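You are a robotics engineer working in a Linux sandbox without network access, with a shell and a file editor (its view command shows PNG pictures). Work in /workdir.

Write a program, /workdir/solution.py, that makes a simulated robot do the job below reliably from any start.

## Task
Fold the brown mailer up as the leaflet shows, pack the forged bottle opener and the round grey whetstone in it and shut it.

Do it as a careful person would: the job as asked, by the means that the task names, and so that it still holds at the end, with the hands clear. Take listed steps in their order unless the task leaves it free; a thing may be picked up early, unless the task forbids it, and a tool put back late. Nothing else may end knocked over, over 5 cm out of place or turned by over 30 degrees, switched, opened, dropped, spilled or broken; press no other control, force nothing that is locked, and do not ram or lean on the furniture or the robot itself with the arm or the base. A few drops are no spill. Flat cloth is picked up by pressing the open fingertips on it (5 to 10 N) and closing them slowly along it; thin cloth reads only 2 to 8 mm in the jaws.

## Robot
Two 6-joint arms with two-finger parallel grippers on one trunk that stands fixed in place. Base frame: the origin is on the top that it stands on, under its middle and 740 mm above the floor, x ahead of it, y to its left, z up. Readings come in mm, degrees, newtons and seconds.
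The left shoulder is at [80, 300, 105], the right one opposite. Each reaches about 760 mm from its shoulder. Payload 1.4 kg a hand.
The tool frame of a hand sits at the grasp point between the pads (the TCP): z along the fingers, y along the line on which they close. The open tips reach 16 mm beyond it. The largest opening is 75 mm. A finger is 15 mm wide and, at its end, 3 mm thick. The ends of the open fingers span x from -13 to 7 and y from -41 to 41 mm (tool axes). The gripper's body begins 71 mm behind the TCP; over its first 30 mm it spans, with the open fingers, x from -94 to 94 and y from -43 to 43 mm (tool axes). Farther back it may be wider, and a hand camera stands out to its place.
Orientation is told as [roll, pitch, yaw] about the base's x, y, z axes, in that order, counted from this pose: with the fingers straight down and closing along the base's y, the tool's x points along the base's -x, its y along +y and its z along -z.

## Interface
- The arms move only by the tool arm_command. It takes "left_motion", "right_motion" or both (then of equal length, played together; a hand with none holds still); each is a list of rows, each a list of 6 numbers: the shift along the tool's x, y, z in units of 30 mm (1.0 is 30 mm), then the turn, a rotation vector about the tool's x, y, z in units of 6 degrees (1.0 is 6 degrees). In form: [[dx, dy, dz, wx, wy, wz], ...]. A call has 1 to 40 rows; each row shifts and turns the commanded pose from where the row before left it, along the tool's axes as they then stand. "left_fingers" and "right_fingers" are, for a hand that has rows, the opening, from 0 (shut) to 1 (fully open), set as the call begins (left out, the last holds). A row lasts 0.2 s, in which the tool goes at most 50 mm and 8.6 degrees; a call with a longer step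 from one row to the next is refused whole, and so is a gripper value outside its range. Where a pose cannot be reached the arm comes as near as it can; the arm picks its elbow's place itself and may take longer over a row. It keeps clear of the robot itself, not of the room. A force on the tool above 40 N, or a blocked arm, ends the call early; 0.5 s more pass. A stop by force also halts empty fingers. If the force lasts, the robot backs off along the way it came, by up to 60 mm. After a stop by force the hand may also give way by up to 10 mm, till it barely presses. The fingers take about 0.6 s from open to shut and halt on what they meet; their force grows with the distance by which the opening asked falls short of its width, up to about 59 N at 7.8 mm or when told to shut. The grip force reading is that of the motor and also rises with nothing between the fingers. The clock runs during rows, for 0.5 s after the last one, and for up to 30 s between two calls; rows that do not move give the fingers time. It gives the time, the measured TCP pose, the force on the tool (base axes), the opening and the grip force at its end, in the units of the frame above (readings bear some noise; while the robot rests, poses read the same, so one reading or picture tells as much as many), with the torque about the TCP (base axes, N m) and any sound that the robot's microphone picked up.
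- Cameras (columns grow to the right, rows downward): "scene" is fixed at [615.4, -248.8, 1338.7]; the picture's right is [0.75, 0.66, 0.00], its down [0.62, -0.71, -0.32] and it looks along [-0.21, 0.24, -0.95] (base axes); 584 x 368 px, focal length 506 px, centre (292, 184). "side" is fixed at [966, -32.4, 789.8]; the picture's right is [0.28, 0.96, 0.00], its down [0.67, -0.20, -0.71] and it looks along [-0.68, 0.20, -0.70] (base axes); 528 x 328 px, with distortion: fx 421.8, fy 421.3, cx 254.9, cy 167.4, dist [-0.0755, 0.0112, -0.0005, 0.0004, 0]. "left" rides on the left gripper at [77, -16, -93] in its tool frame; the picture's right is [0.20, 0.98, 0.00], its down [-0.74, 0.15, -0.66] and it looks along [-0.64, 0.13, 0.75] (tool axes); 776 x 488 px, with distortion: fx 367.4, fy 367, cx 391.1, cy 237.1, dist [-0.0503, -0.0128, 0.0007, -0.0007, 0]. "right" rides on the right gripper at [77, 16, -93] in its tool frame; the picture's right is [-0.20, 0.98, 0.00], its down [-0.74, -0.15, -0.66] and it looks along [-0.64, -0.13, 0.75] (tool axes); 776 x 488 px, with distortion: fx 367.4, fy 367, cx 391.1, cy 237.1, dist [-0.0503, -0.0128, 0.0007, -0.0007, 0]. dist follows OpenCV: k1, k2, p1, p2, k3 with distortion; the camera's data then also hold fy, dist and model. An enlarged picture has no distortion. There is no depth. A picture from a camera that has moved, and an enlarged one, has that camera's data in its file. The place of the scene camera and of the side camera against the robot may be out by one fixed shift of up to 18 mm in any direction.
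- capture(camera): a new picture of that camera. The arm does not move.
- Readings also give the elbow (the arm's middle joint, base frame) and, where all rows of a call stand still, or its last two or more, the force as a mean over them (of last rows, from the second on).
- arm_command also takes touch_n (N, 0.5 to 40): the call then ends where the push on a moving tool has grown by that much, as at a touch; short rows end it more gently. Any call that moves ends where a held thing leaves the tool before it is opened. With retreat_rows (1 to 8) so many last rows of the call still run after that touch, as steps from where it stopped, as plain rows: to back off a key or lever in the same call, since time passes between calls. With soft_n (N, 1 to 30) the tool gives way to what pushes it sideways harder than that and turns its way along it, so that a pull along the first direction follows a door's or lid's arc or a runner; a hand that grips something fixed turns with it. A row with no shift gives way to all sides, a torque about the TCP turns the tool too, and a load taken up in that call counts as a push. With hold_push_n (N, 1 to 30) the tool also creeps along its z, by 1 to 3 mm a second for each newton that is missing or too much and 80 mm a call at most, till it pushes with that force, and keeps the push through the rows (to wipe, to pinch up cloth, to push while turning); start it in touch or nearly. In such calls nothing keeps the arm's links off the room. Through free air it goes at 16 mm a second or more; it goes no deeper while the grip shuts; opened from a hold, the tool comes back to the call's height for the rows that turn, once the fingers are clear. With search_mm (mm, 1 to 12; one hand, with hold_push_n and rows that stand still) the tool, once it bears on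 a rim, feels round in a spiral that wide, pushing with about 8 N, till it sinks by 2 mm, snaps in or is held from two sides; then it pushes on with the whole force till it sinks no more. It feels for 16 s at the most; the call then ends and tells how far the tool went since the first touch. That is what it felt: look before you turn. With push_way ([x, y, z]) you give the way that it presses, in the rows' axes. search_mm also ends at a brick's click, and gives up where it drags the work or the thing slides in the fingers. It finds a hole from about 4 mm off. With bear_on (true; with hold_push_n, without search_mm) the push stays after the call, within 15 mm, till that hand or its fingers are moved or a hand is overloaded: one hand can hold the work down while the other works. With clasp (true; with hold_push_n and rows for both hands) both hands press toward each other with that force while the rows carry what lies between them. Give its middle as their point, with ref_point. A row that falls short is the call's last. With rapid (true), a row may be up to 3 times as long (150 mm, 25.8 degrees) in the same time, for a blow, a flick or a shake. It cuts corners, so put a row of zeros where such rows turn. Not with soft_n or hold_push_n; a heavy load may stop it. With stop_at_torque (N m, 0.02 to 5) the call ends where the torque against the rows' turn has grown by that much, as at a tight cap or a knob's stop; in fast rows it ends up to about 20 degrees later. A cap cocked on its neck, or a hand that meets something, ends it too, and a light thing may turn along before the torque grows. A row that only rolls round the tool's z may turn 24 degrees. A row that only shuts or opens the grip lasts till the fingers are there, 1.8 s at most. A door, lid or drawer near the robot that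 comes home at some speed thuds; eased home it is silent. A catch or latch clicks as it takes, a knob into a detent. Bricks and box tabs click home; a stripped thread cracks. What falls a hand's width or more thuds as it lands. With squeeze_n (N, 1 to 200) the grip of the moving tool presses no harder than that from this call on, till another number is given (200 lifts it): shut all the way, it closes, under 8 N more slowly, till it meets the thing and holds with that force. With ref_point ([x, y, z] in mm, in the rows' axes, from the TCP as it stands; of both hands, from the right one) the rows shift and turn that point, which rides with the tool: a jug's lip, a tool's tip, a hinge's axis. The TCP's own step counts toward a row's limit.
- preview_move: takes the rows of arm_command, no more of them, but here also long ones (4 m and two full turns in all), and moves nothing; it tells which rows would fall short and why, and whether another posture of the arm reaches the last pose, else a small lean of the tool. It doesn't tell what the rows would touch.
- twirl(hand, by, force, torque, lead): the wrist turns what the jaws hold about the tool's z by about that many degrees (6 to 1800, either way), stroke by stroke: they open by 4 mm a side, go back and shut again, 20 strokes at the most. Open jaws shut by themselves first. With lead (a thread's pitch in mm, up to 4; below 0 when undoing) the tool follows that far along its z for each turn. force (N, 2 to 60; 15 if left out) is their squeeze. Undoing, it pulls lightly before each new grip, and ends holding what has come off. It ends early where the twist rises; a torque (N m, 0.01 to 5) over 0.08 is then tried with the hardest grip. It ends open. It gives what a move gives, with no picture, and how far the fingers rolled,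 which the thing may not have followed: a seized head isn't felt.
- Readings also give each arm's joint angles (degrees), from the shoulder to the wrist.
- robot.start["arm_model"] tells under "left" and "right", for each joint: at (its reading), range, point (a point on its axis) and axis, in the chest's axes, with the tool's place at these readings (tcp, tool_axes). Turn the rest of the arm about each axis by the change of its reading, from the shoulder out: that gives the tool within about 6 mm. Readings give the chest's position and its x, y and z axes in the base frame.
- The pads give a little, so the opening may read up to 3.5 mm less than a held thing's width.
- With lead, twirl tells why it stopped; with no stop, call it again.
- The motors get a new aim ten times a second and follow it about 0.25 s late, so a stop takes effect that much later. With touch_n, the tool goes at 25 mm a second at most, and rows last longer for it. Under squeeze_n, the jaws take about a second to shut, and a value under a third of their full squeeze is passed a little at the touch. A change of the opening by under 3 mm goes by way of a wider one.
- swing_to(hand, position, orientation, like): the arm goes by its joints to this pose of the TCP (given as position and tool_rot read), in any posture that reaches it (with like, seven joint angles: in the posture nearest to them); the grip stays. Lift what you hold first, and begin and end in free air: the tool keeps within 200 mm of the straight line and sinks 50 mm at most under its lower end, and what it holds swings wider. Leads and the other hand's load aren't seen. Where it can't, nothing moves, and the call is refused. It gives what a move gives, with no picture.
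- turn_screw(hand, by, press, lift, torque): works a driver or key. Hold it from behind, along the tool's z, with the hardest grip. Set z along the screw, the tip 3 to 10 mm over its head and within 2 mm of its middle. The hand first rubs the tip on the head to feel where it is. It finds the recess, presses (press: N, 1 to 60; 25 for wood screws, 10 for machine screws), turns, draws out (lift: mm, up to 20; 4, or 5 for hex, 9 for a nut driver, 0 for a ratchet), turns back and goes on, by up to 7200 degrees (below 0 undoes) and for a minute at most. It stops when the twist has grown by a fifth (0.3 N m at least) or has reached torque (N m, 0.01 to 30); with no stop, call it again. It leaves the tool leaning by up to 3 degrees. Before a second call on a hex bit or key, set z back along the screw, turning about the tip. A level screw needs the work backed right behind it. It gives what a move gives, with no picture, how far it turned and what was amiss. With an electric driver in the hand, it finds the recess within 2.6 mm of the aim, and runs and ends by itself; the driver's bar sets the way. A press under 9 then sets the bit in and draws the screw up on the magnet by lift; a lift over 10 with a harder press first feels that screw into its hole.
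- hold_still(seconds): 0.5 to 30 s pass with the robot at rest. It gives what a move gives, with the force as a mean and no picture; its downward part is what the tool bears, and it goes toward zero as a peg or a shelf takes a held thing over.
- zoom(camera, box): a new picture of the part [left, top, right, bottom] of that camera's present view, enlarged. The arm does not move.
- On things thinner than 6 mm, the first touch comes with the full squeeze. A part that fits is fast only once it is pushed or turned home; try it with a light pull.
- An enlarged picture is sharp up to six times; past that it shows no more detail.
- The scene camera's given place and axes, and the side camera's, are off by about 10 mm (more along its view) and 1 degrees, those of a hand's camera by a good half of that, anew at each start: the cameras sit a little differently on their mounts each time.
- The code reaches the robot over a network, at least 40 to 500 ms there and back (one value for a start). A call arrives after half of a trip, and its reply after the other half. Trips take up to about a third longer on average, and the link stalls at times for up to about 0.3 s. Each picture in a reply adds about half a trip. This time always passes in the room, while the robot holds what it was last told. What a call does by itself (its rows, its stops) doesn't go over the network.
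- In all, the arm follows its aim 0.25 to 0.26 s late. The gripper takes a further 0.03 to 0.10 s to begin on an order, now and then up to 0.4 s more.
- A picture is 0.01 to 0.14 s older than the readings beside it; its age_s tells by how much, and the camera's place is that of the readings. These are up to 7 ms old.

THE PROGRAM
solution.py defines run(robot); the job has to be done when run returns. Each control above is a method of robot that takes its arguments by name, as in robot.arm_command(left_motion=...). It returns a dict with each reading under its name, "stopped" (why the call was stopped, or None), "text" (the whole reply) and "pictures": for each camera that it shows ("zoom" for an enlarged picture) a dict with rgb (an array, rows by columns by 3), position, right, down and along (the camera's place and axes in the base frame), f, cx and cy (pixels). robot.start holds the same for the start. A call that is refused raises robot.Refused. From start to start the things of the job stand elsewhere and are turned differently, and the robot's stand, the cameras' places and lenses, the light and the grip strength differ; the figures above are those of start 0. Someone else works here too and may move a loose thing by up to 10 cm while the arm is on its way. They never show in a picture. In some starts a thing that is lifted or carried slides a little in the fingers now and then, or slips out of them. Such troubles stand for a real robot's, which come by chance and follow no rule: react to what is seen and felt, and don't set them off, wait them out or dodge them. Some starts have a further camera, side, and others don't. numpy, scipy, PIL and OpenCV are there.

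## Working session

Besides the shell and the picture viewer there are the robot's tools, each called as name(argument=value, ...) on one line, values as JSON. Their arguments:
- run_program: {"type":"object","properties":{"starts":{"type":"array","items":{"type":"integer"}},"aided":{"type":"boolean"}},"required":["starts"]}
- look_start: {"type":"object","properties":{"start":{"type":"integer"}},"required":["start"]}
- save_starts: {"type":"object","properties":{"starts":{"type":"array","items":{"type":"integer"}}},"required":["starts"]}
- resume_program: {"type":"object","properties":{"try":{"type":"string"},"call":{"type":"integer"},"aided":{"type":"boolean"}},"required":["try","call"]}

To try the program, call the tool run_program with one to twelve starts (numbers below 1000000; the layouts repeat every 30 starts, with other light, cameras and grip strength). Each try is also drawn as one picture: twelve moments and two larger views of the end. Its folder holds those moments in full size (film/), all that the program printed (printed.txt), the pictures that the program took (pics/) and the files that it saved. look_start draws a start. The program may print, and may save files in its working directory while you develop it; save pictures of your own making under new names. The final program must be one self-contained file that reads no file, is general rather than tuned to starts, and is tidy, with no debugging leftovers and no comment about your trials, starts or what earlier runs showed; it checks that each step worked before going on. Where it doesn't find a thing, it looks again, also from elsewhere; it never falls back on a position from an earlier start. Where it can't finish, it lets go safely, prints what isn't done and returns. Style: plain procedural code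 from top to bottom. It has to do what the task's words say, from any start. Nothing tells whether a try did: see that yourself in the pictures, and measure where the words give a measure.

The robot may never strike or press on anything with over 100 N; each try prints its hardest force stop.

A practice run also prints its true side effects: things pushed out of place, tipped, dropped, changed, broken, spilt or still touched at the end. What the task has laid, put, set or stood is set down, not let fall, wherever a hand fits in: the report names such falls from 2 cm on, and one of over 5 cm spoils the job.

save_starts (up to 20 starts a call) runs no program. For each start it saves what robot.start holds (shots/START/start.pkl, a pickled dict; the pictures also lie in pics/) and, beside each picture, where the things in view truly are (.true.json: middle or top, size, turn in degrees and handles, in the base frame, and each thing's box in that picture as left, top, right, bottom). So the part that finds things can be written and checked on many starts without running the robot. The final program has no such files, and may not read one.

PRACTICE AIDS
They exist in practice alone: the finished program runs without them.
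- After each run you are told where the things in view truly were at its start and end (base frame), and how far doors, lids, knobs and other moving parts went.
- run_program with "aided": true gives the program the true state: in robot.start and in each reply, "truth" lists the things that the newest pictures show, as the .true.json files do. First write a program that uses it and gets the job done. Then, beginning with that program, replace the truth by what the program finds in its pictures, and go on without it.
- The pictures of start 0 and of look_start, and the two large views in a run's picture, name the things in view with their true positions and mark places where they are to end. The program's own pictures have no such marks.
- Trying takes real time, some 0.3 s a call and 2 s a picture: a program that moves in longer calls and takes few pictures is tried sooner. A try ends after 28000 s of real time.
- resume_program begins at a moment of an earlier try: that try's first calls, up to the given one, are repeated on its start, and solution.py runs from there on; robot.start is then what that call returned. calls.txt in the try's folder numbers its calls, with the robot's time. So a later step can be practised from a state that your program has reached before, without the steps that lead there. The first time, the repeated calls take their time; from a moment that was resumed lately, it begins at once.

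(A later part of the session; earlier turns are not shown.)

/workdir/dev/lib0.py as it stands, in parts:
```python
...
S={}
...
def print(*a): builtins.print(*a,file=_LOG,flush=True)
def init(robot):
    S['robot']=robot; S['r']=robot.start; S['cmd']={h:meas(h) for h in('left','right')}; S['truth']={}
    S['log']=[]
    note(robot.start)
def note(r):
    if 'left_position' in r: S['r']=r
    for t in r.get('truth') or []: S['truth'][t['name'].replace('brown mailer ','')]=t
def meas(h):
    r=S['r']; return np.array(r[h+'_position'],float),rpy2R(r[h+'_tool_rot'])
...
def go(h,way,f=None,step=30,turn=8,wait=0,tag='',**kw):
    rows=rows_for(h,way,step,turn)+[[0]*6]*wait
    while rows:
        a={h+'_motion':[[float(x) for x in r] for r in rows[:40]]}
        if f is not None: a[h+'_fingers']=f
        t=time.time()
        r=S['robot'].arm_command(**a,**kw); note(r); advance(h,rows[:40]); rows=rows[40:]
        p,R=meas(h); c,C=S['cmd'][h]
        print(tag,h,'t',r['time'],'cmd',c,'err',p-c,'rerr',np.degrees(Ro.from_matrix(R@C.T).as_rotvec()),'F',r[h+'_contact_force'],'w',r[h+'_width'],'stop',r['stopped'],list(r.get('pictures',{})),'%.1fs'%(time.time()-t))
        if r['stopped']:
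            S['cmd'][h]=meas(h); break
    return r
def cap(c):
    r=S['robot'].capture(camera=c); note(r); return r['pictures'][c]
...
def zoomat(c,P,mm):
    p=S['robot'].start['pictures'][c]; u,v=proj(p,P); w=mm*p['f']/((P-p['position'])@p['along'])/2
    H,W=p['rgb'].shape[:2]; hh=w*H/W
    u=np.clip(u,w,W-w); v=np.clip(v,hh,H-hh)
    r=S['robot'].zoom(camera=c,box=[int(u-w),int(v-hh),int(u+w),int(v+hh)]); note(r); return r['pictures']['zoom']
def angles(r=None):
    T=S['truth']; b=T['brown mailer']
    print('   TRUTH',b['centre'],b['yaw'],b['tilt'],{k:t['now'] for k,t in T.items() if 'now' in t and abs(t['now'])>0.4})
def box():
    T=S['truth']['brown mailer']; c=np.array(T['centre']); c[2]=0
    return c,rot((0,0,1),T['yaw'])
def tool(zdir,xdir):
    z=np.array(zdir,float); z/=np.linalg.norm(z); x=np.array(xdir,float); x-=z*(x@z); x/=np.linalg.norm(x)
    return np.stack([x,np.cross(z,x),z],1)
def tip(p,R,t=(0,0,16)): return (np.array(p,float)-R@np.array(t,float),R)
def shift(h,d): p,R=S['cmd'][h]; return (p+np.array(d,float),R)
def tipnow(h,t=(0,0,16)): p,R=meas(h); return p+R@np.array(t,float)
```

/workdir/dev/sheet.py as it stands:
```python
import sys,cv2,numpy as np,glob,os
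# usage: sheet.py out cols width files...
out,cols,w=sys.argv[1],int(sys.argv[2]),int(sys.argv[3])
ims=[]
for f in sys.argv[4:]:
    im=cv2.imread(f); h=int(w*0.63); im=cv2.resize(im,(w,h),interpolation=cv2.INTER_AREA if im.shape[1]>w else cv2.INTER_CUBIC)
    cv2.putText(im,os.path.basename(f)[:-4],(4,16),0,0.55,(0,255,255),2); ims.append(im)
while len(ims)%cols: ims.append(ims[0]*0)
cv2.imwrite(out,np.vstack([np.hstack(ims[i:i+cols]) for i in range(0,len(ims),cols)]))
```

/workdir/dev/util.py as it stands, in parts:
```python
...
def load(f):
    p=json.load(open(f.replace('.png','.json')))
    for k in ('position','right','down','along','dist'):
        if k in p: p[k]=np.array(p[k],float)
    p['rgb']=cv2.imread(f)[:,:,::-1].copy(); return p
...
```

View /workdir/tmp/s.png

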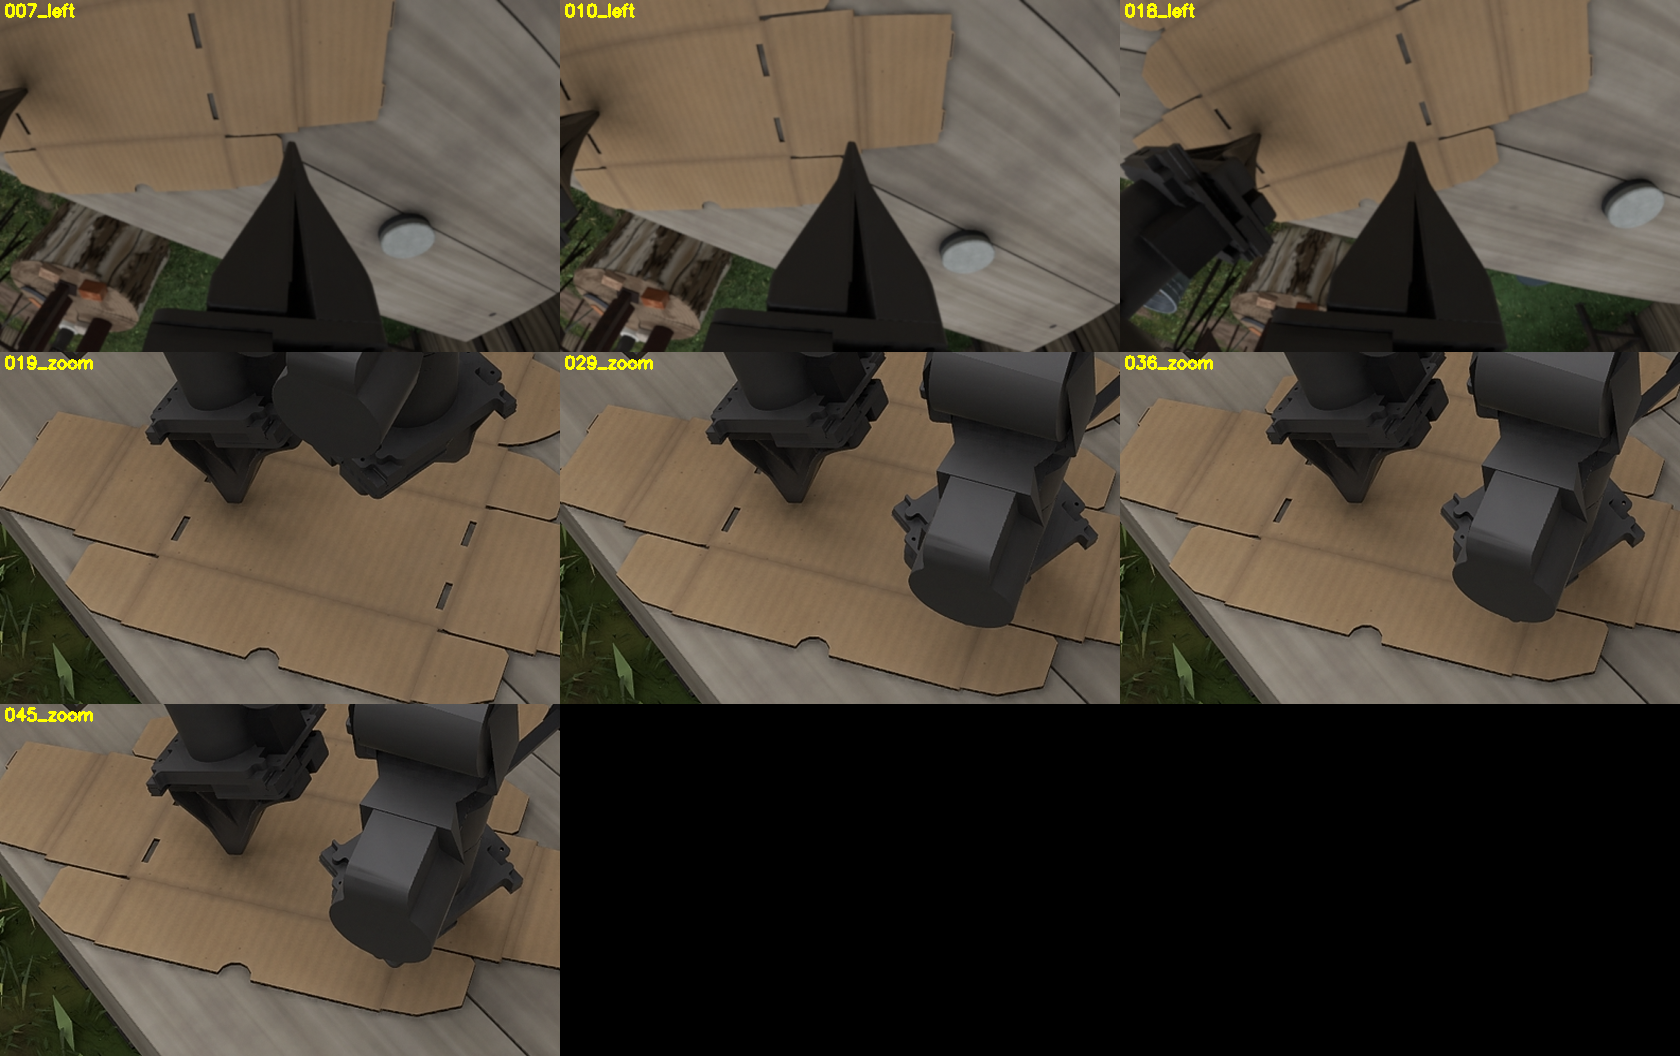

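```bash
cd /workdir; cat > dev/kin.py <<'E'
import numpy as np
# closed-form arm model
LIM=np.array([[-148,173],[-88,118],[2,175],[-88,88],[2,178],[-118,118]],float)
UPPER,FORE,FORE_A,HAND,TOOL=264.0,252.24,np.radians(13.76),74.0,np.array([44.1,0,165.9])
def Rz(a): c,s=np.cos(a),np.sin(a); return np.array([[c,-s,0],[s,c,0],[0,0,1.]])
def Ry(a): c,s=np.cos(a),np.sin(a); return np.array([[c,0,s],[0,1,0],[-s,0,c]])
def Rx(a): c,s=np.cos(a),np.sin(a); return np.array([[1,0,0],[0,c,-s],[0,s,c]])
SIDE={'left':1,'right':-1}
def fk(h,q,pts=False):
    s=SIDE[h]; q=np.radians(q); A=Rz(-s*q[0]); o=np.array([60,300.*s,105])
    sh=o+A@[20,0,0]; el=sh+A@Ry(q[1])@[0,0,UPPER]; w4=el+A@Ry(q[1]+q[2]-FORE_A)@[0,0,FORE]
    P=A@Ry(q[1]+q[2]+q[3]); w5=w4+P@[0,0,HAND]
    R=P@Rx(-s*(q[4]-np.pi/2))@Rz(-s*q[5])
    p=w5+R@TOOL
    return (p,R,[sh,el,w4,w5,P]) if pts else (p,R)
def ik(h,p,R):
    s=SIDE[h]; w=p-R@TOOL-np.array([60,300.*s,105]); a=np.arctan2(w[1],w[0]); M=Rz(-a)@R
    b=np.arcsin(np.clip(-M[1,2],-1,1)); phi=np.arctan2(M[0,2],M[2,2])%(2*np.pi); g=np.arctan2(M[1,0],M[1,1])
    r=np.hypot(w[0],w[1])-20-HAND*np.sin(phi); z=w[2]-HAND*np.cos(phi); d=np.hypot(r,z)
    c=(d*d-UPPER**2-FORE**2)/(2*UPPER*FORE)
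    e=np.arccos(np.clip(c,-1,1)); q2=np.arctan2(r,z)-np.arctan2(FORE*np.sin(e),UPPER+FORE*np.cos(e)); q3=e+FORE_A
    q=np.degrees([-s*a,q2,q3,phi-q2-q3,np.pi/2-s*b,-s*g])
    m=min(np.min(q-LIM[:,0]),np.min(LIM[:,1]-q),(UPPER+FORE-d)/1.0)
    return q,m
E
cat > tmp/k.py <<'E'
import sys,pickle,os; sys.path.insert(0,'dev')
from kin import *
from scipy.spatial.transform import Rotation as Ro
np.set_printoptions(precision=2,suppress=True)
R0=np.diag([-1.,1,-1])
def rpy2R(r): return Ro.from_euler('xyz',r,degrees=True).as_matrix()@R0
D=[('left',[351.2,168.1,18.8],[-0.4,-0.6,-0.5],[21.5,22.6,0,101.8,54.9,89.9,21.0]),('right',[329.2,-100.2,111.1],[0.3,-0.2,89.5],[42.0,20.3,0.0,83.8,76.0,89.7,-47.5])]
for i in (0,6,8,25,26):
    s=pickle.load(open(f'shots/{i}/start.pkl','rb'))
    for h in('left','right'): D.append((h,s[h+'_position'],s[h+'_tool_rot'],s[h+'_joint angles']))
for h,p,r,q in D:
    q=np.delete(q,2); P,R=fk(h,q); print(h,q,P-p,np.degrees(Ro.from_matrix(R@rpy2R(r).T).as_rotvec()),ik(h,np.array(p),rpy2R(r))[0]-q)
E
python3 tmp/k.py; cat runs/006_start2/calls.txt | head -12
```

```text
left [ 21.5  22.6 101.8  54.9  89.9  21. ] [-0.05 -0.09  0.66] [ 0.06 -0.02  0.  ] [-0.04  0.05  0.09 -0.14 -0.06 -0.04]
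right [ 42.   20.3  83.8  76.   89.7 -47.5] [-0.1  -0.09 -0.01] [-0.05 -0.02 -0.  ] [-0.02  0.02 -0.03  0.   -0.05 -0.02]
left [ 0.5 24.8 75.1 80.5 89.6  0.6] [-0.1  -0.26  0.45] [0.  0.  0.1] [-0.03  0.01  0.09 -0.1  -0.   -0.13]
right [ 0.4 25.4 73.6 82.1 89.4  0.3] [ 0.19 -0.19  0.41] [-0.01  0.   -0.1 ] [ 0.04 -0.06  0.18 -0.12 -0.   -0.06]
left [-58.7   1.7 102.4  75.6  90.4 -58.7] [-0.34 -0.02  0.34] [-0.04 -0.01  0.  ] [ 0.07  0.02  0.06 -0.1   0.03  0.07]
right [ 11.1   3.5 100.3  76.5  89.5  11. ] [-0.35 -0.08  0.14] [-0.07 -0.01  0.  ] [-0.04  0.08 -0.05 -0.03 -0.07 -0.04]
left [-68.6  18.8  80.   79.5  89.6 -68.4] [ 0.21 -0.03  0.17] [-0.07  0.    0.08] [-0.02 -0.09  0.16 -0.13  0.02 -0.1 ]
right [ 0.5 25.4 73.6 81.8 89.7 -0.5] [-0.15 -0.27  0.45] [ 0.01 -0.   -0.  ] [ 0.04  0.03  0.06 -0.09  0.01  0.04]
left [ 11.1   3.5 100.9  75.7  89.5  11. ] [-0.14 -0.07  0.05] [ 0.03 -0.01 -0.  ] [-0.04  0.03 -0.02 -0.01 -0.03 -0.04]
right [-58.8   1.8 102.4  75.3  90.3 -58.5] [-0.44  0.24 -0.26] [ 0.12  0.09 -0.1 ] [ 0.05 -0.06 -0.02 -0.08 -0.02 -0.05]
left [ 0.5 25.  73.5 81.8 89.6  0.5] [0.17 0.31 0.33] [ 0.  -0.1 -0. ] [ 0.05  0.05  0.02  0.03 -0.    0.05]
right [-33.1   7.1  97.5  75.9  90.2 -33.1] [-0.49  0.18  0.19] [0.01 0.03 0.  ] [ 0.02  0.09 -0.06 -0.05 -0.01  0.02]
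1 3.7 s arm_command
2 5.9 s arm_command
3 7.2 s arm_command
4 8.8 s arm_command
5 10.7 s arm_command
6 11.2 s capture
7 13.9 s arm_command
8 14.1 s capture
9 16.6 s arm_command
10 17.9 s arm_command
11 19.5 s arm_command
12 21.6 s arm_command
```

```bash
cd /workdir; python3 - <<'E'
s=open('dev/lib0.py').read()
s=s.replace("""r['stopped'],list(r.get('pictures',{})),'%.1fs'%(time.time()-t))""","""remarks(r))""")
s+='''
def remarks(r):
    std=('time','left_','right_','chest','left joints allow','right joints allow')
    return [l for l in r['text'].split('\\n') if not l.startswith(std)]
def settle(h,p,R,n=2,gain=1.0,**kw):
    for i in range(n):
        m,M=meas(h); c,C=S['cmd'][h]
        go(h,[(c+gain*(p-m),R@M.T@C)],**kw)
def chk(h,way):
    for p,R in way:
        q,m=ik(h,p,R)
        if m<3: print('   IK!',h,p,q,m)
    return way
'''
open('dev/lib0.py','w').write(s)
E
cat > dev/e3.py <<'E'
def run(robot):
    init(robot)
    c,B=box(); W=lambda *p:c+B@np.array(p,float); V=lambda *p:B@np.array(p,float)
    Rr=tool(V(0.6,-0.2,-1),V(-1,0.4,0))
    go('right',chk('right',[tip(W(-75,20,90),Rr),tip(W(-75,20,20),Rr)]),f=0)
    go('right',[shift('right',(0,0,-38))],step=6,wait=2); print('tip',B.T@(tipnow('right')-c))
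    Rl=tool(V(0,0.3,-1),V(1,0,0)); X=75
    go('left',chk('left',[tip(W(X,-126,90),Rl),tip(W(X,-126,20),Rl)]),f=0)
    go('left',[shift('left',(0,0,-30))],step=6,wait=2)
    print('tip',B.T@(tipnow('left')-c)); cap('left')
    go('left',[tip(W(X,-95,-6),Rl)],step=3,wait=2); angles(); print('tip',B.T@(tipnow('left')-c)); cap('left')
    for y,z in [(-93,6),(-92,16),(-88,26),(-78,36),(-60,42),(-40,42)]:
        go('left',[tip(W(X,y,z),Rl)],step=4,wait=1); angles(); print('tip',B.T@(tipnow('left')-c))
    cap('left'); zoomat('side',W(0,-50,30),350); angles()
    go('left',[tip(W(X,-120,45),Rl)],step=6,wait=3); angles()
    for i in range(2): note(robot.hold_still(seconds=3)); angles()
    zoomat('side',W(0,-50,30),350); angles()
E
cat dev/lib0.py dev/kin.py dev/e3.py > solution.py
```

```text
(no output)
```

run_program(starts=[2], aided=true)

```text
start 2: the program ran to its end; ended at 36 s after 19 calls; force stops 0; side effects: post box is still touched; picture: runs/007_start2/film.png
truly, at the start (base frame, mm): brown mailer middle [375.0, 115.0, 2.0], turned 79.0 degrees; forged bottle opener middle [114.0, -110.0, 9.0], turned 117.0 degrees; brown mailer inside top [371.0, 116.0, 3.0], turned 79.0 degrees; round grey whetstone middle [602.0, 342.0, 9.0], turned -89.0 degrees; brown mailer right inner wall middle [412.0, 305.0, 2.0], turned to 0.0 degrees (shut 90.0, open 0.0); brown mailer right wall top middle [406.0, 273.0, 2.0], turned to 0.0 degrees (shut 90.0, open 0.0); brown mailer right outer wall middle [399.0, 241.0, 2.0], turned to -0.0 degrees (shut 90.0, open 0.0); brown mailer right back ear middle [318.0, 247.0, 2.0], turned to 0.0 degrees (shut 90.0, open 0.0); brown mailer right front ear middle [477.0, 216.0, 2.0], turned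 to -0.0 degrees (shut 90.0, open 0.0); brown mailer right lid wing middle [236.0, 253.0, 2.0], turned to 0.0 degrees (shut 90.0, open 0.0); brown mailer back wall middle [294.0, 131.0, 2.0], turned to -0.0 degrees (shut 90.0, open 0.0); brown mailer front wall middle [455.0, 100.0, 2.0], turned to -0.0 degrees (shut 90.0, open 0.0); brown mailer left inner wall middle [338.0, -74.0, 2.0], turned to 0.0 degrees (shut 90.0, open 0.0); brown mailer lid middle [215.0, 146.0, 2.0], turned to -0.0 degrees (shut 90.0, open 0.0); leaflet middle [359.0, 562.0, 133.0], turned 32.0 degrees; brown mailer left wall top middle [344.0, -42.0, 2.0], turned to 0.0 degrees (shut 90.0, open 0.0)
truly, at the end (base frame, mm): brown mailer middle [381.0, 125.0, 2.0], turned 80.0 degrees; forged bottle opener middle [114.0, -110.0, 9.0], turned 117.0 degrees; brown mailer inside top [377.0, 125.0, 3.0], turned 80.0 degrees; round grey whetstone middle [602.0, 342.0, 9.0], turned -89.0 degrees; brown mailer left outer wall middle [358.0, -1.0, 2.0], turned to 0.0 degrees (shut 90.0, open 0.0); brown mailer left back ear middle [281.0, 23.0, 2.0], turned to 0.0 degrees (shut 90.0, open 0.0); brown mailer left wall top middle [353.0, -34.0, 2.0], turned to -0.0 degrees (shut 90.0, open 0.0); brown mailer left front ear middle [440.0, -6.0, 2.0], turned to 0.0 degrees (shut 90.0, open 0.0); brown mailer left inner wall middle [347.0, -65.0, 2.0], turned to -0.0 degrees (shut 90.0, open 0.0); brown mailer back wall middle [300.0, 139.0, 2.0], turned to 0.0 degrees (shut 90.0, open 0.0); brown mailer right outer wall middle [404.0, 251.0, 2.0], turned to 0.0 degrees (shut 90.0, open 0.0); brown mailer front wall middle [462.0, 110.0, 2.0], turned to 0.1 degrees (shut 90.0, open 0.0); brown mailer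 right wall top middle [410.0, 283.0, 2.0], turned to -0.0 degrees (shut 90.0, open 0.0); brown mailer right front ear middle [481.0, 226.0, 2.0], turned to -0.0 degrees (shut 90.0, open 0.0); brown mailer left lid wing middle [202.0, 47.0, 2.0], turned to 0.0 degrees (shut 90.0, open 0.0); brown mailer right inner wall middle [415.0, 315.0, 2.0], turned to -0.0 degrees (shut 90.0, open 0.0)
truly, parts that move: brown mailer right inner wall turns from 90 (shut) to 0 (open) degrees: 0 at the start, 0 to 0 on the way, -0 at the end; brown mailer right wall top turns from 90 (shut) to 0 (open) degrees: 0 at the start, 0 to 0 on the way, -0 at the end; brown mailer right outer wall turns from 90 (shut) to 0 (open) degrees: -0 at the start, -0 to -0 on the way, 0 at the end; brown mailer right back ear turns from 90 (shut) to 0 (open) degrees: 0 at the start, 0 to 0 on the way, 0 at the end; brown mailer right front ear turns from 90 (shut) to 0 (open) degrees: -0 at the start, -0 to -0 on the way, -0 at the end; brown mailer right lid wing turns from 90 (shut) to 0 (open) degrees: 0 at the start, 0 to 0 on the way, 0 at the end; brown mailer back wall turns from 90 (shut) to 0 (open) degrees: -0 at the start, -0 to -0 on the way, 0 at the end; brown mailer front wall turns from 90 (shut) to 0 (open) degrees: -0 at the start, -0 to 0.1 on the way, 0.1 at the end
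```

```bash
cd /workdir; d=$(ls -d runs/* | tail -1); cat $d/log.txt | cut -c1-260; python3 dev/sheet.py tmp/s.png 3 500 $(ls $d/pics/*.png | grep -v 000_)
```

```text
 right t 3.7 cmd [336.9  37.7  33.5] err [ 2.8 -0.2  5.1] rerr [ 0.5 -0.5 -0.5] F [-0.2, -0.2, 0.8] w 0.0 stop []
 right t 6.3 cmd [336.9  37.7  -4.5] err [ 8.5  8.4 29.9] rerr [ 2.9 -2.4 -0.4] F [-2.3, -2.3, 9.9] w 0.0 stop []
tip [-64.4  12.7  12.5]
   IK! left [517.5 163.7 105.3] [ 20.8  66.6  13.8 116.1  87.2 -80.6] -63.01276705539442
   IK! left [517.5 163.7  35.3] [ 20.8  73.2  13.8 109.5  87.2 -80.6] -38.923685489749346
 left t 7.8 cmd [517.5 163.7  35.3] err [-86.6 101.4  79. ] rerr [  8.  -12.2  76.1] F [-3.5, 0.4, -1.2] w 0.1 stop ['left hand out of reach, approached as far as the arm can: row 4 (row 4: joint 4 at its end (1 is at the shoulder); short by 11.0 mm and 6.0 de
 left t 10.0 cmd [517.5 163.7   5.3] err [-89.4 105.2  82.9] rerr [  9.  -11.1  75.1] F [1.4, -0.6, 0.9] w 0.1 stop []
tip [160.4 -21.7  72.3]
 left t 13.8 cmd [487.1 169.6   9.3] err [-72.2  74.7  70. ] rerr [  9.8 -10.6  75. ] F [1.9, 0.1, 0.5] w 0.1 stop []
   TRUTH [381.0, 124.0, 2.0] 80.0 0 {}
tip [133.8 -13.2  63.4]
 left t 15.9 cmd [485.1 170.   21.3] err [-72.7  70.4  65.3] rerr [  9.9 -10.4  74.9] F [-0.6, 0.4, -1.8] w 0.1 stop []
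   TRUTH [381.0, 124.0, 2.0] 80.0 0 {}
tip [129.4 -11.5  70.7]
 left t 17.6 cmd [484.1 170.2  31.3] err [-72.8  68.3  64.5] rerr [  9.9 -10.4  74.9] F [0.6, 0.2, -0.7] w 0.1 stop []
   TRUTH [381.0, 124.0, 2.0] 80.0 0 {}
tip [127.4 -10.7  79.9]
 left t 19.1 cmd [480.2 171.   41.3] err [-71.2  60.9  63.9] rerr [ 10.  -10.5  74.9] F [-0.7, 0.0, -1.2] w 0.1 stop []
   TRUTH [381.0, 124.0, 2.0] 80.0 0 {}
tip [120.5  -9.8  89.3]
 left t 20.9 cmd [470.4 172.9  51.3] err [-64.8  47.1  61. ] rerr [ 10.  -10.5  74.9] F [1.3, 0.7, 0.0] w 0.1 stop []
   TRUTH [381.0, 124.0, 2.0] 80.0 0 {}
tip [108.2  -8.7  96.4]
 left t 22.8 cmd [452.7 176.3  57.3] err [-53.3  27.1  59.4] rerr [  9.7 -10.8  74.9] F [2.2, -0.7, 0.5] w 0.1 stop []
   TRUTH [381.0, 124.0, 2.0] 80.0 0 {}
tip [ 90.7  -5.9 100.8]
 left t 24.7 cmd [433.1 180.1  57.3] err [-42.5   5.5  55.8] rerr [  9.8 -10.7  75. ] F [2.3, 0.0, 0.8] w 0.1 stop []
   TRUTH [381.0, 124.0, 2.0] 80.0 0 {}
tip [71.5 -0.6 97.2]
   TRUTH [381.0, 124.0, 2.0] 80.0 0 {}
 left t 28.0 cmd [511.6 164.8  60.3] err [-101.6   55.8   66. ] rerr [  7.6 -12.2  75.4] F [0.0, 0.3, -0.1] w 0.1 stop ['left hand out of reach, approached as far as the arm can: row 9 (row 9: joint 4 at its end (1 is at the shoulder); short by 7.0 mm and 0.0 
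   TRUTH [381.0, 124.0, 2.0] 80.0 0 {}
   TRUTH [381.0, 124.0, 2.0] 80.0 0 {}
   TRUTH [381.0, 125.0, 2.0] 80.0 0 {}
   TRUTH [381.0, 125.0, 2.0] 80.0 0 {}
```

View /workdir/tmp/s.png

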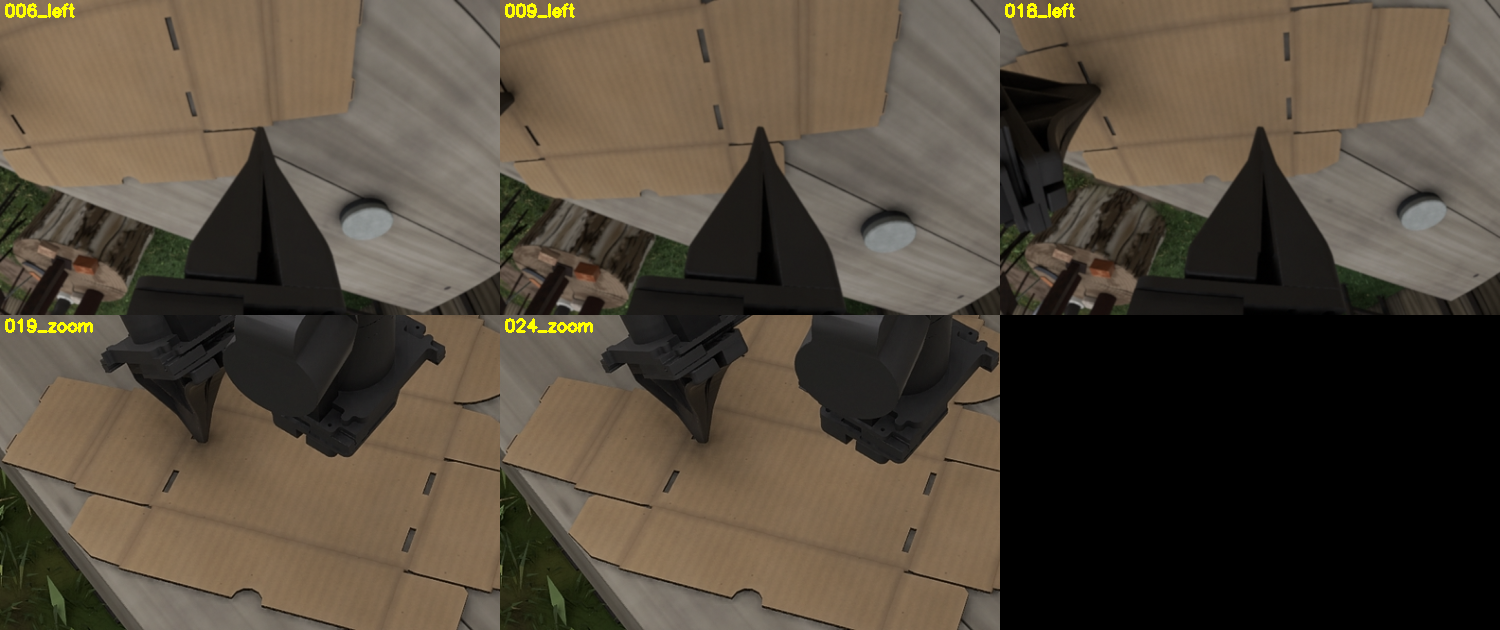

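```bash
cd /workdir; cat >> dev/lib0.py <<'E'
def jgo(h,p,R,f=None,**kw):
    q0=ik(h,*S['cmd'][h])[0]; q1,m=ik(h,p,R)
    if m<2: print('   IK!',h,p,q1,m); raise SystemExit
    n=max(1,int(np.ceil(np.abs(q1-q0).max()/5)))
    return go(h,[fk(h,q0+(q1-q0)*(i+1)/n) for i in range(n)],f=f,step=45,turn=8.4,**kw)
E
cat > dev/e3.py <<'E'
def run(robot):
    init(robot)
    c,B=box(); W=lambda *p:c+B@np.array(p,float); V=lambda *p:B@np.array(p,float)
    Rr=tool(V(0.3,0,-1),V(-1,0.0,0))
    jgo('right',*tip(W(-75,10,60),Rr),f=0)
    go('right',[shift('right',(0,0,-85))],step=8,wait=2); print('tip',B.T@(tipnow('right')-c))
    Rl=tool(V(0,0.2,-1),V(1,0,0)); X=75
    jgo('left',*tip(W(X,-126,70),Rl),f=0)
    go('left',[shift('left',(0,0,-82))],step=8,wait=2)
    print('tip',B.T@(tipnow('left')-c)); cap('left')
    go('left',[tip(W(X,-90,-8),Rl)],step=3,wait=2); angles(); print('tip',B.T@(tipnow('left')-c)); cap('left')
    for y,z in [(-90,6),(-90,16),(-88,26),(-78,36),(-60,42),(-40,42)]:
        go('left',[tip(W(X,y,z),Rl)],step=4,wait=1); angles(); print('tip',B.T@(tipnow('left')-c))
    cap('left'); zoomat('side',W(0,-50,30),350); angles()
    go('left',[tip(W(X,-120,45),Rl)],step=6,wait=3); angles()
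    for i in range(2): note(robot.hold_still(seconds=3)); angles()
    zoomat('side',W(0,-50,30),350); angles()
E
cat dev/lib0.py dev/kin.py dev/e3.py > solution.py
```

```text
(no output)
```

run_program(starts=[17], aided=true)

```text
start 17: the program ran to its end; ended at 7 s after 2 calls; force stops 0; side effects: post box is still touched; picture: runs/008_start17/film.png
truly, at the start (base frame, mm): brown mailer middle [186.0, 3.0, 2.0], turned 74.0 degrees; forged bottle opener middle [228.0, -311.0, 9.0], turned -116.0 degrees; brown mailer inside top [182.0, 5.0, 3.0], turned 74.0 degrees; round grey whetstone middle [188.0, 446.0, 9.0], turned -30.0 degrees; brown mailer left front ear middle [230.0, -132.0, 2.0], turned to -0.0 degrees (shut 90.0, open 0.0); brown mailer left inner wall middle [132.0, -182.0, 2.0], turned to 0.0 degrees (shut 90.0, open 0.0); brown mailer left wall top middle [141.0, -151.0, 2.0], turned to 0.0 degrees (shut 90.0, open 0.0); brown mailer left outer wall middle [150.0, -120.0, 2.0], turned to -0.0 degrees (shut 90.0, open 0.0); brown mailer front wall middle [264.0, -19.0, 2.0], turned to -0.0 degrees (shut 90.0, open 0.0); brown mailer right inner wall middle [240.0, 189.0, 2.0], turned to 0.0 degrees (shut 90.0, open 0.0); brown mailer left back ear middle [76.0, -87.0, 2.0], turned to 0.0 degrees (shut 90.0, open 0.0); brown mailer right wall top middle [231.0, 158.0, 2.0], turned to 0.0 degrees (shut 90.0, open 0.0); brown mailer right front ear middle [296.0, 94.0, 2.0], turned to -0.0 degrees (shut 90.0, open 0.0); brown mailer right lid wing middle [60.0, 153.0, 2.0], turned to 0.0 degrees (shut 90.0, open 0.0); brown mailer right back ear middle [141.0, 139.0, 2.0], turned to 0.0 degrees (shut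 90.0, open 0.0); brown mailer right outer wall middle [222.0, 126.0, 2.0], turned to -0.0 degrees (shut 90.0, open 0.0)
truly, at the end (base frame, mm): brown mailer middle [186.0, 3.0, 2.0], turned 74.0 degrees; forged bottle opener middle [228.0, -311.0, 9.0], turned -116.0 degrees; brown mailer inside top [182.0, 5.0, 3.0], turned 74.0 degrees; round grey whetstone middle [188.0, 446.0, 9.0], turned -30.0 degrees; brown mailer left outer wall middle [150.0, -119.0, 2.0], turned to 0.0 degrees (shut 90.0, open 0.0); brown mailer left wall top middle [141.0, -151.0, 2.0], turned to -0.0 degrees (shut 90.0, open 0.0); brown mailer left back ear middle [76.0, -87.0, 2.0], turned to 0.0 degrees (shut 90.0, open 0.0); brown mailer left front ear middle [230.0, -132.0, 2.0], turned to 0.0 degrees (shut 90.0, open 0.0); brown mailer left inner wall middle [132.0, -182.0, 2.0], turned to -0.0 degrees (shut 90.0, open 0.0); brown mailer back wall middle [107.0, 26.0, 2.0], turned to 0.0 degrees (shut 90.0, open 0.0); brown mailer front wall middle [264.0, -19.0, 2.0], turned to 0.0 degrees (shut 90.0, open 0.0); brown mailer left lid wing middle [-1.0, -55.0, 2.0], turned to 0.0 degrees (shut 90.0, open 0.0); brown mailer lid middle [30.0, 49.0, 2.0], turned to -0.0 degrees (shut 90.0, open 0.0); brown mailer right outer wall middle [222.0, 126.0, 2.0], turned to -0.0 degrees (shut 90.0, open 0.0); brown mailer right back ear middle [141.0, 139.0, 2.0], turned to -0.0 degrees (shut 90.0, open 0.0); brown mailer right front ear middle [296.0, 94.0, 2.0], turned to -0.0 degrees (shut 90.0, open 0.0)
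truly, parts that move: brown mailer left front ear turns from 90 (shut) to 0 (open) degrees: -0 at the start, -0 to -0 on the way, 0 at the end; brown mailer left inner wall turns from 90 (shut) to 0 (open) degrees: 0 at the start, 0 to 0 on the way, -0 at the end; brown mailer left wall top turns from 90 (shut) to 0 (open) degrees: 0 at the start, 0 to 0 on the way, -0 at the end; brown mailer left outer wall turns from 90 (shut) to 0 (open) degrees: -0 at the start, -0 to -0 on the way, 0 at the end; brown mailer front wall turns from 90 (shut) to 0 (open) degrees: -0 at the start, -0 to -0 on the way, 0 at the end; brown mailer right inner wall turns from 90 (shut) to 0 (open) degrees: 0 at the start, 0 to 0 on the way, 0 at the end; brown mailer left back ear turns from 90 (shut) to 0 (open) degrees: 0 at the start, 0 to 0 on the way, 0 at the end; brown mailer right wall top turns from 90 (shut) to 0 (open) degrees: 0 at the start, 0 to 0 on the way, 0 at the end
```

```bash
cd /workdir; d=$(ls -d runs/* | tail -1); cat $d/log.txt | cut -c1-200; python3 dev/sheet.py tmp/s.png 3 500 $(ls $d/pics/*.png | grep -v 000_)
```

```text
 right t 3.6 cmd [154.4 -70.8  75.3] err [ 2.5 -0.4 -0.1] rerr [-0.5  0.1 -0.8] F [0.9, 2.8, 0.7] w 0.0 stop []
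 right t 7.1 cmd [154.4 -70.8  -9.7] err [ 1.   0.9 30.2] rerr [ 0.6 -0.4 -0.6] F [-3.2, -6.3, 30.3] w 0.0 stop []
tip [-73.7   9.2   5.2]
   IK! left [330.8  39.5  85.7] [ 47.1  39.   62.1  88.5  84.2 -59.4] -0.5224265327293409Traceback (most recent call last):
  File "/workdir/dev/sheet.py", line 9, in <module>
    cv2.imwrite(out,np.vstack([np.hstack(ims[i:i+cols]) for i in range(0,len(ims),cols)]))
                    ~~~~~~~~~^^^^^^^^^^^^^^^^^^^^^^^^^^^^^^^^^^^^^^^^^^^^^^^^^^^^^^^^^^^^
    return _nx.concatenate(arrs, 0, dtype=dtype, casting=casting)
           ~~~~~~~~~~~~~~~^^^^^^^^^^^^^^^^^^^^^^^^^^^^^^^^^^^^^^^
ValueError: need at least one array to concatenate
```

View /workdir/tmp/s.png

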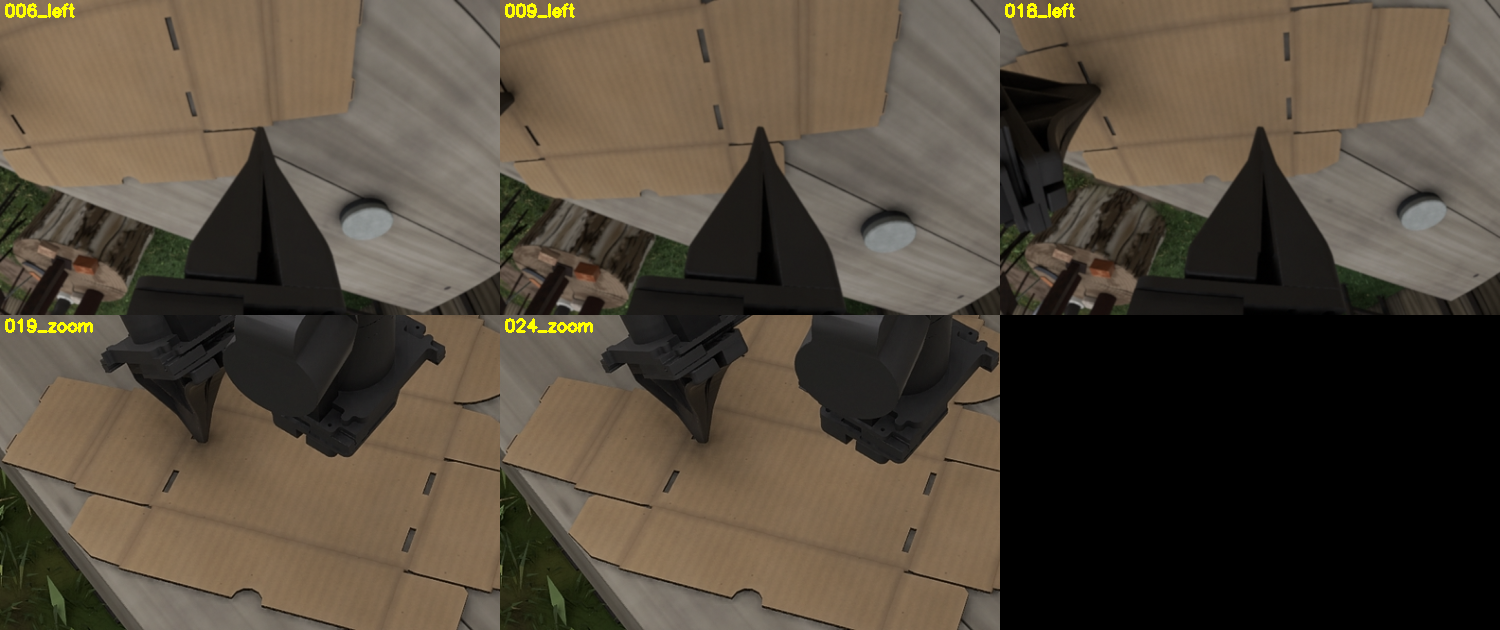

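```bash
cd /workdir; cat > dev/dry.py <<'E'
import sys,pickle,json,glob,os,numpy as np
sys.path.insert(0,'/workdir/dev')
from kin import *
from scipy.spatial.transform import Rotation as Ro
R0=np.diag([-1.,1,-1])
class Mock:
    class Refused(Exception): pass
    def __init__(s,i):
        s.start=pickle.load(open(f'/workdir/shots/{i}/start.pkl','rb')); T={}
        for f in glob.glob(f'/workdir/shots/{i}/pics/*.true.json'):
            for t in json.load(open(f))['things']: T[t['name']]=t
        s.start['truth']=list(T.values()); s.t=0
        s.P={h:(np.array(s.start[h+'_position']),Ro.from_euler('xyz',s.start[h+'_tool_rot'],degrees=True).as_matrix()@R0) for h in SIDE}
    def rep(s):
        r=dict(s.start); r['time']=round(s.t,1); r['text']=''
        for h,(p,R) in s.P.items():
            r[h+'_position']=p.tolist(); r[h+'_tool_rot']=Ro.from_matrix(R@R0).as_euler('xyz',degrees=True).tolist(); r[h+'_mean force']=[0,0,0]
        return r
    def arm_command(s,**k):
        for h in SIDE:
            p,R=s.P[h]; worst=(99,)
            for r in k.get(h+'_motion',[]):
                p=p+R@np.array(r[:3])*30; R=R@Ro.from_rotvec(np.radians(np.array(r[3:])*6)).as_matrix(); s.t+=0.2
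                q,m=ik(h,p,R)
                if m<worst[0]: worst=(m,q,p)
            if worst[0]<2: sys.stdout.write(f'LIMIT {h} t={s.t:.1f} {worst}\n')
            s.P[h]=(p,R)
        s.t+=0.5
        return s.rep()
    def hold_still(s,seconds): s.t+=seconds; return s.rep()
    def capture(s,camera): return {'pictures':s.start['pictures']}
    def zoom(s,camera,box): return {'pictures':{'zoom':s.start['pictures'][camera]}}
os.chdir('/workdir/tmp'); g={}
exec(open('/workdir/solution.py').read(),g); m=Mock(int(sys.argv[1]))
try: g['run'](m); print('dry ok',m.t)
except SystemExit: print(open('log.txt').read()[-300:])
E
sed -i 's/Rl=tool(V(0,0.2,-1),V(1,0,0)); X=75/Rl=tool(V(-0.15,0.15,-1),V(1,0,0)); X=75/; s/(0,0,-85)/(0,0,-72)/' dev/e3.py; cat dev/lib0.py dev/kin.py dev/e3.py > solution.py; python3 dev/dry.py 17
```

```text
dry ok 36.199999999999946
```

run_program(starts=[17], aided=true)

```text
start 17: the program ran to its end; ended at 46 s after 19 calls; force stops 0; side effects: post box is still touched; picture: runs/009_start17/film.png
truly, at the start (base frame, mm): brown mailer middle [186.0, 3.0, 2.0], turned 74.0 degrees; forged bottle opener middle [228.0, -311.0, 9.0], turned -116.0 degrees; brown mailer inside top [182.0, 5.0, 3.0], turned 74.0 degrees; round grey whetstone middle [188.0, 446.0, 9.0], turned -30.0 degrees; brown mailer left front ear middle [230.0, -132.0, 2.0], turned to -0.0 degrees (shut 90.0, open 0.0); brown mailer left inner wall middle [132.0, -182.0, 2.0], turned to 0.0 degrees (shut 90.0, open 0.0); brown mailer left wall top middle [141.0, -151.0, 2.0], turned to 0.0 degrees (shut 90.0, open 0.0); brown mailer left outer wall middle [150.0, -120.0, 2.0], turned to -0.0 degrees (shut 90.0, open 0.0); brown mailer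 front wall middle [264.0, -19.0, 2.0], turned to -0.0 degrees (shut 90.0, open 0.0); brown mailer right inner wall middle [240.0, 189.0, 2.0], turned to 0.0 degrees (shut 90.0, open 0.0); brown mailer left back ear middle [76.0, -87.0, 2.0], turned to 0.0 degrees (shut 90.0, open 0.0); brown mailer right wall top middle [231.0, 158.0, 2.0], turned to 0.0 degrees (shut 90.0, open 0.0); brown mailer right front ear middle [296.0, 94.0, 2.0], turned to -0.0 degrees (shut 90.0, open 0.0); brown mailer right lid wing middle [60.0, 153.0, 2.0], turned to 0.0 degrees (shut 90.0, open 0.0); brown mailer right back ear middle [141.0, 139.0, 2.0], turned to 0.0 degrees (shut 90.0, open 0.0); brown mailer right outer wall middle [222.0, 126.0, 2.0], turned to -0.0 degrees (shut 90.0, open 0.0)
truly, at the end (base frame, mm): brown mailer middle [181.0, 8.0, 2.0], turned 77.0 degrees; forged bottle opener middle [228.0, -311.0, 9.0], turned -116.0 degrees; brown mailer inside top [177.0, 9.0, 3.0], turned 77.0 degrees; round grey whetstone middle [188.0, 446.0, 9.0], turned -30.0 degrees; brown mailer left outer wall middle [153.0, -117.0, 2.0], turned to 0.1 degrees (shut 90.0, open 0.0); brown mailer left wall top middle [145.0, -149.0, 2.0], turned to -0.0 degrees (shut 90.0, open 0.0); brown mailer left back ear middle [76.0, -89.0, 2.0], turned to 0.1 degrees (shut 90.0, open 0.0); brown mailer left front ear middle [233.0, -125.0, 2.0], turned to 0.0 degrees (shut 90.0, open 0.0); brown mailer front wall middle [261.0, -10.0, 2.0], turned to 0.8 degrees (shut 90.0, open 0.0); brown mailer right front ear middle [286.0, 105.0, 2.0], turned to -0.0 degrees (shut 90.0, open 0.0); brown mailer left inner wall middle [138.0, -180.0, 2.0], turned to -0.0 degrees (shut 90.0, open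 0.0); brown mailer back wall middle [101.0, 26.0, 2.0], turned to 0.0 degrees (shut 90.0, open 0.0); brown mailer right outer wall middle [210.0, 133.0, 2.0], turned to 0.0 degrees (shut 90.0, open 0.0); brown mailer left lid wing middle [-2.0, -62.0, 2.0], turned to 0.0 degrees (shut 90.0, open 0.0); brown mailer right wall top middle [217.0, 165.0, 2.0], turned to -0.0 degrees (shut 90.0, open 0.0); brown mailer lid middle [23.0, 44.0, 2.0], turned to -0.0 degrees (shut 90.0, open 0.0)
truly, parts that move: brown mailer left front ear turns from 90 (shut) to 0 (open) degrees: -0 at the start, -0 to -0 on the way, 0 at the end; brown mailer left inner wall turns from 90 (shut) to 0 (open) degrees: 0 at the start, 0 to 0 on the way, -0 at the end; brown mailer left wall top turns from 90 (shut) to 0 (open) degrees: 0 at the start, 0 to 0 on the way, -0 at the end; brown mailer left outer wall turns from 90 (shut) to 0 (open) degrees: -0 at the start, -0 to 0.1 on the way, 0.1 at the end; brown mailer front wall turns from 90 (shut) to 0 (open) degrees: -0 at the start, -0 to 3.6 on the way, 0.8 at the end; brown mailer right inner wall turns from 90 (shut) to 0 (open) degrees: 0 at the start, 0 to 0 on the way, -0 at the end; brown mailer left back ear turns from 90 (shut) to 0 (open) degrees: 0 at the start, 0 to 0.1 on the way, 0.1 at the end; brown mailer right wall top turns from 90 (shut) to 0 (open) degrees: 0 at the start, 0 to 0 on the way, -0 at the end
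```

```bash
cd /workdir; d=$(ls -d runs/* | tail -1); cat $d/log.txt | cut -c1-200; python3 dev/sheet.py tmp/s.png 3 500 $(ls $d/pics/*.png | grep -v 000_)
```

```text
 right t 3.5 cmd [154.4 -70.8  75.3] err [ 2.5 -0.8 -0.2] rerr [-0.4  0.2 -0.8] F [0.7, 2.2, 0.7] w 0.0 stop []
 right t 6.6 cmd [154.4 -70.8   3.3] err [ 1.6  0.9 20.1] rerr [ 0.5 -0.2 -0.5] F [-1.8, -3.4, 19.5] w 0.0 stop []
tip [-73.6   8.7   8.1]
 left t 11.8 cmd [330.7  42.   85.7] err [0.6 1.3 1.5] rerr [ 0.2 -0.4  0.2] F [-2.1, 1.7, -0.7] w 0.0 stop []
 left t 15.3 cmd [330.7  42.    3.7] err [ 1.6 -0.8 14.4] rerr [-0.1 -0.5  0.3] F [0.3, -2.3, 8.5] w 0.0 stop []
tip [  74.7 -127.9    2.4]
 left t 19.8 cmd [296.1  51.9   7.7] err [31.1 -9.3  9.5] rerr [-2.4 -6.3 -0.4] F [6.1, -0.2, 3.9] w 0.0 stop []
   TRUTH [186.0, 4.0, 2.0] 74.0 0 {}
tip [  74.5 -124.3    1.4]
 left t 22.2 cmd [296.1  51.9  21.7] err [18.  -4.9 -3.2] rerr [-1.2 -3.7 -0.4] F [3.4, -0.5, -1.3] w 0.0 stop []
   TRUTH [185.0, 5.0, 2.0] 75.0 0 {}
tip [  75.2 -109.7    2.7]
 left t 23.9 cmd [296.1  51.9  31.7] err [13.  2. -9.] rerr [ 0.7 -2.4 -0.5] F [2.9, 1.2, -2.3] w 0.0 stop []
   TRUTH [181.0, 7.0, 2.0] 77.0 0 {'front wall': 3.6}
tip [  80.9 -102.5    6.9]
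 left t 25.6 cmd [294.2  52.4  41.7] err [ 0.6  3.9 -6.9] rerr [ 1.2  0.4 -0.3] F [-0.4, 0.6, -1.8] w 0.0 stop []
   TRUTH [181.0, 7.0, 2.0] 77.0 0 {'front wall': 0.9}
tip [ 79.2 -87.3  19.1]
 left t 27.4 cmd [284.6  55.2  51.7] err [ 4.1  1.2 -3.5] rerr [ 0.6 -0.1 -0.2] F [1.8, -1.0, 0.0] w 0.0 stop []
   TRUTH [181.0, 7.0, 2.0] 77.0 0 {'front wall': 0.8}
tip [ 77.5 -81.6  32.5]
 left t 29.6 cmd [267.3  60.2  57.7] err [ 4.   0.  -2.4] rerr [ 0.5 -0.2 -0.2] F [2.5, -0.1, -0.2] w 0.0 stop []
   TRUTH [181.0, 8.0, 2.0] 77.0 0 {'front wall': 0.8}
tip [ 76.3 -63.9  39.6]
 left t 31.6 cmd [248.   65.7  57.7] err [ 3.1  0.9 -1.8] rerr [ 0.8  0.1 -0.2] F [1.9, -1.0, -0.3] w 0.0 stop []
   TRUTH [181.0, 8.0, 2.0] 77.0 0 {'front wall': 0.8}
tip [ 76.9 -42.6  40.2]
   TRUTH [181.0, 8.0, 2.0] 77.0 0 {'front wall': 0.8}
 left t 37.0 cmd [324.9  43.6  60.7] err [-2.  -0.2  0.7] rerr [ 0.3 -0.3  0.2] F [-2.2, 1.2, -0.8] w 0.0 stop []
   TRUTH [181.0, 8.0, 2.0] 77.0 0 {'front wall': 0.8}
   TRUTH [181.0, 8.0, 2.0] 77.0 0 {'front wall': 0.8}
   TRUTH [181.0, 8.0, 2.0] 77.0 0 {'front wall': 0.8}
   TRUTH [181.0, 8.0, 2.0] 77.0 0 {'front wall': 0.8}
```

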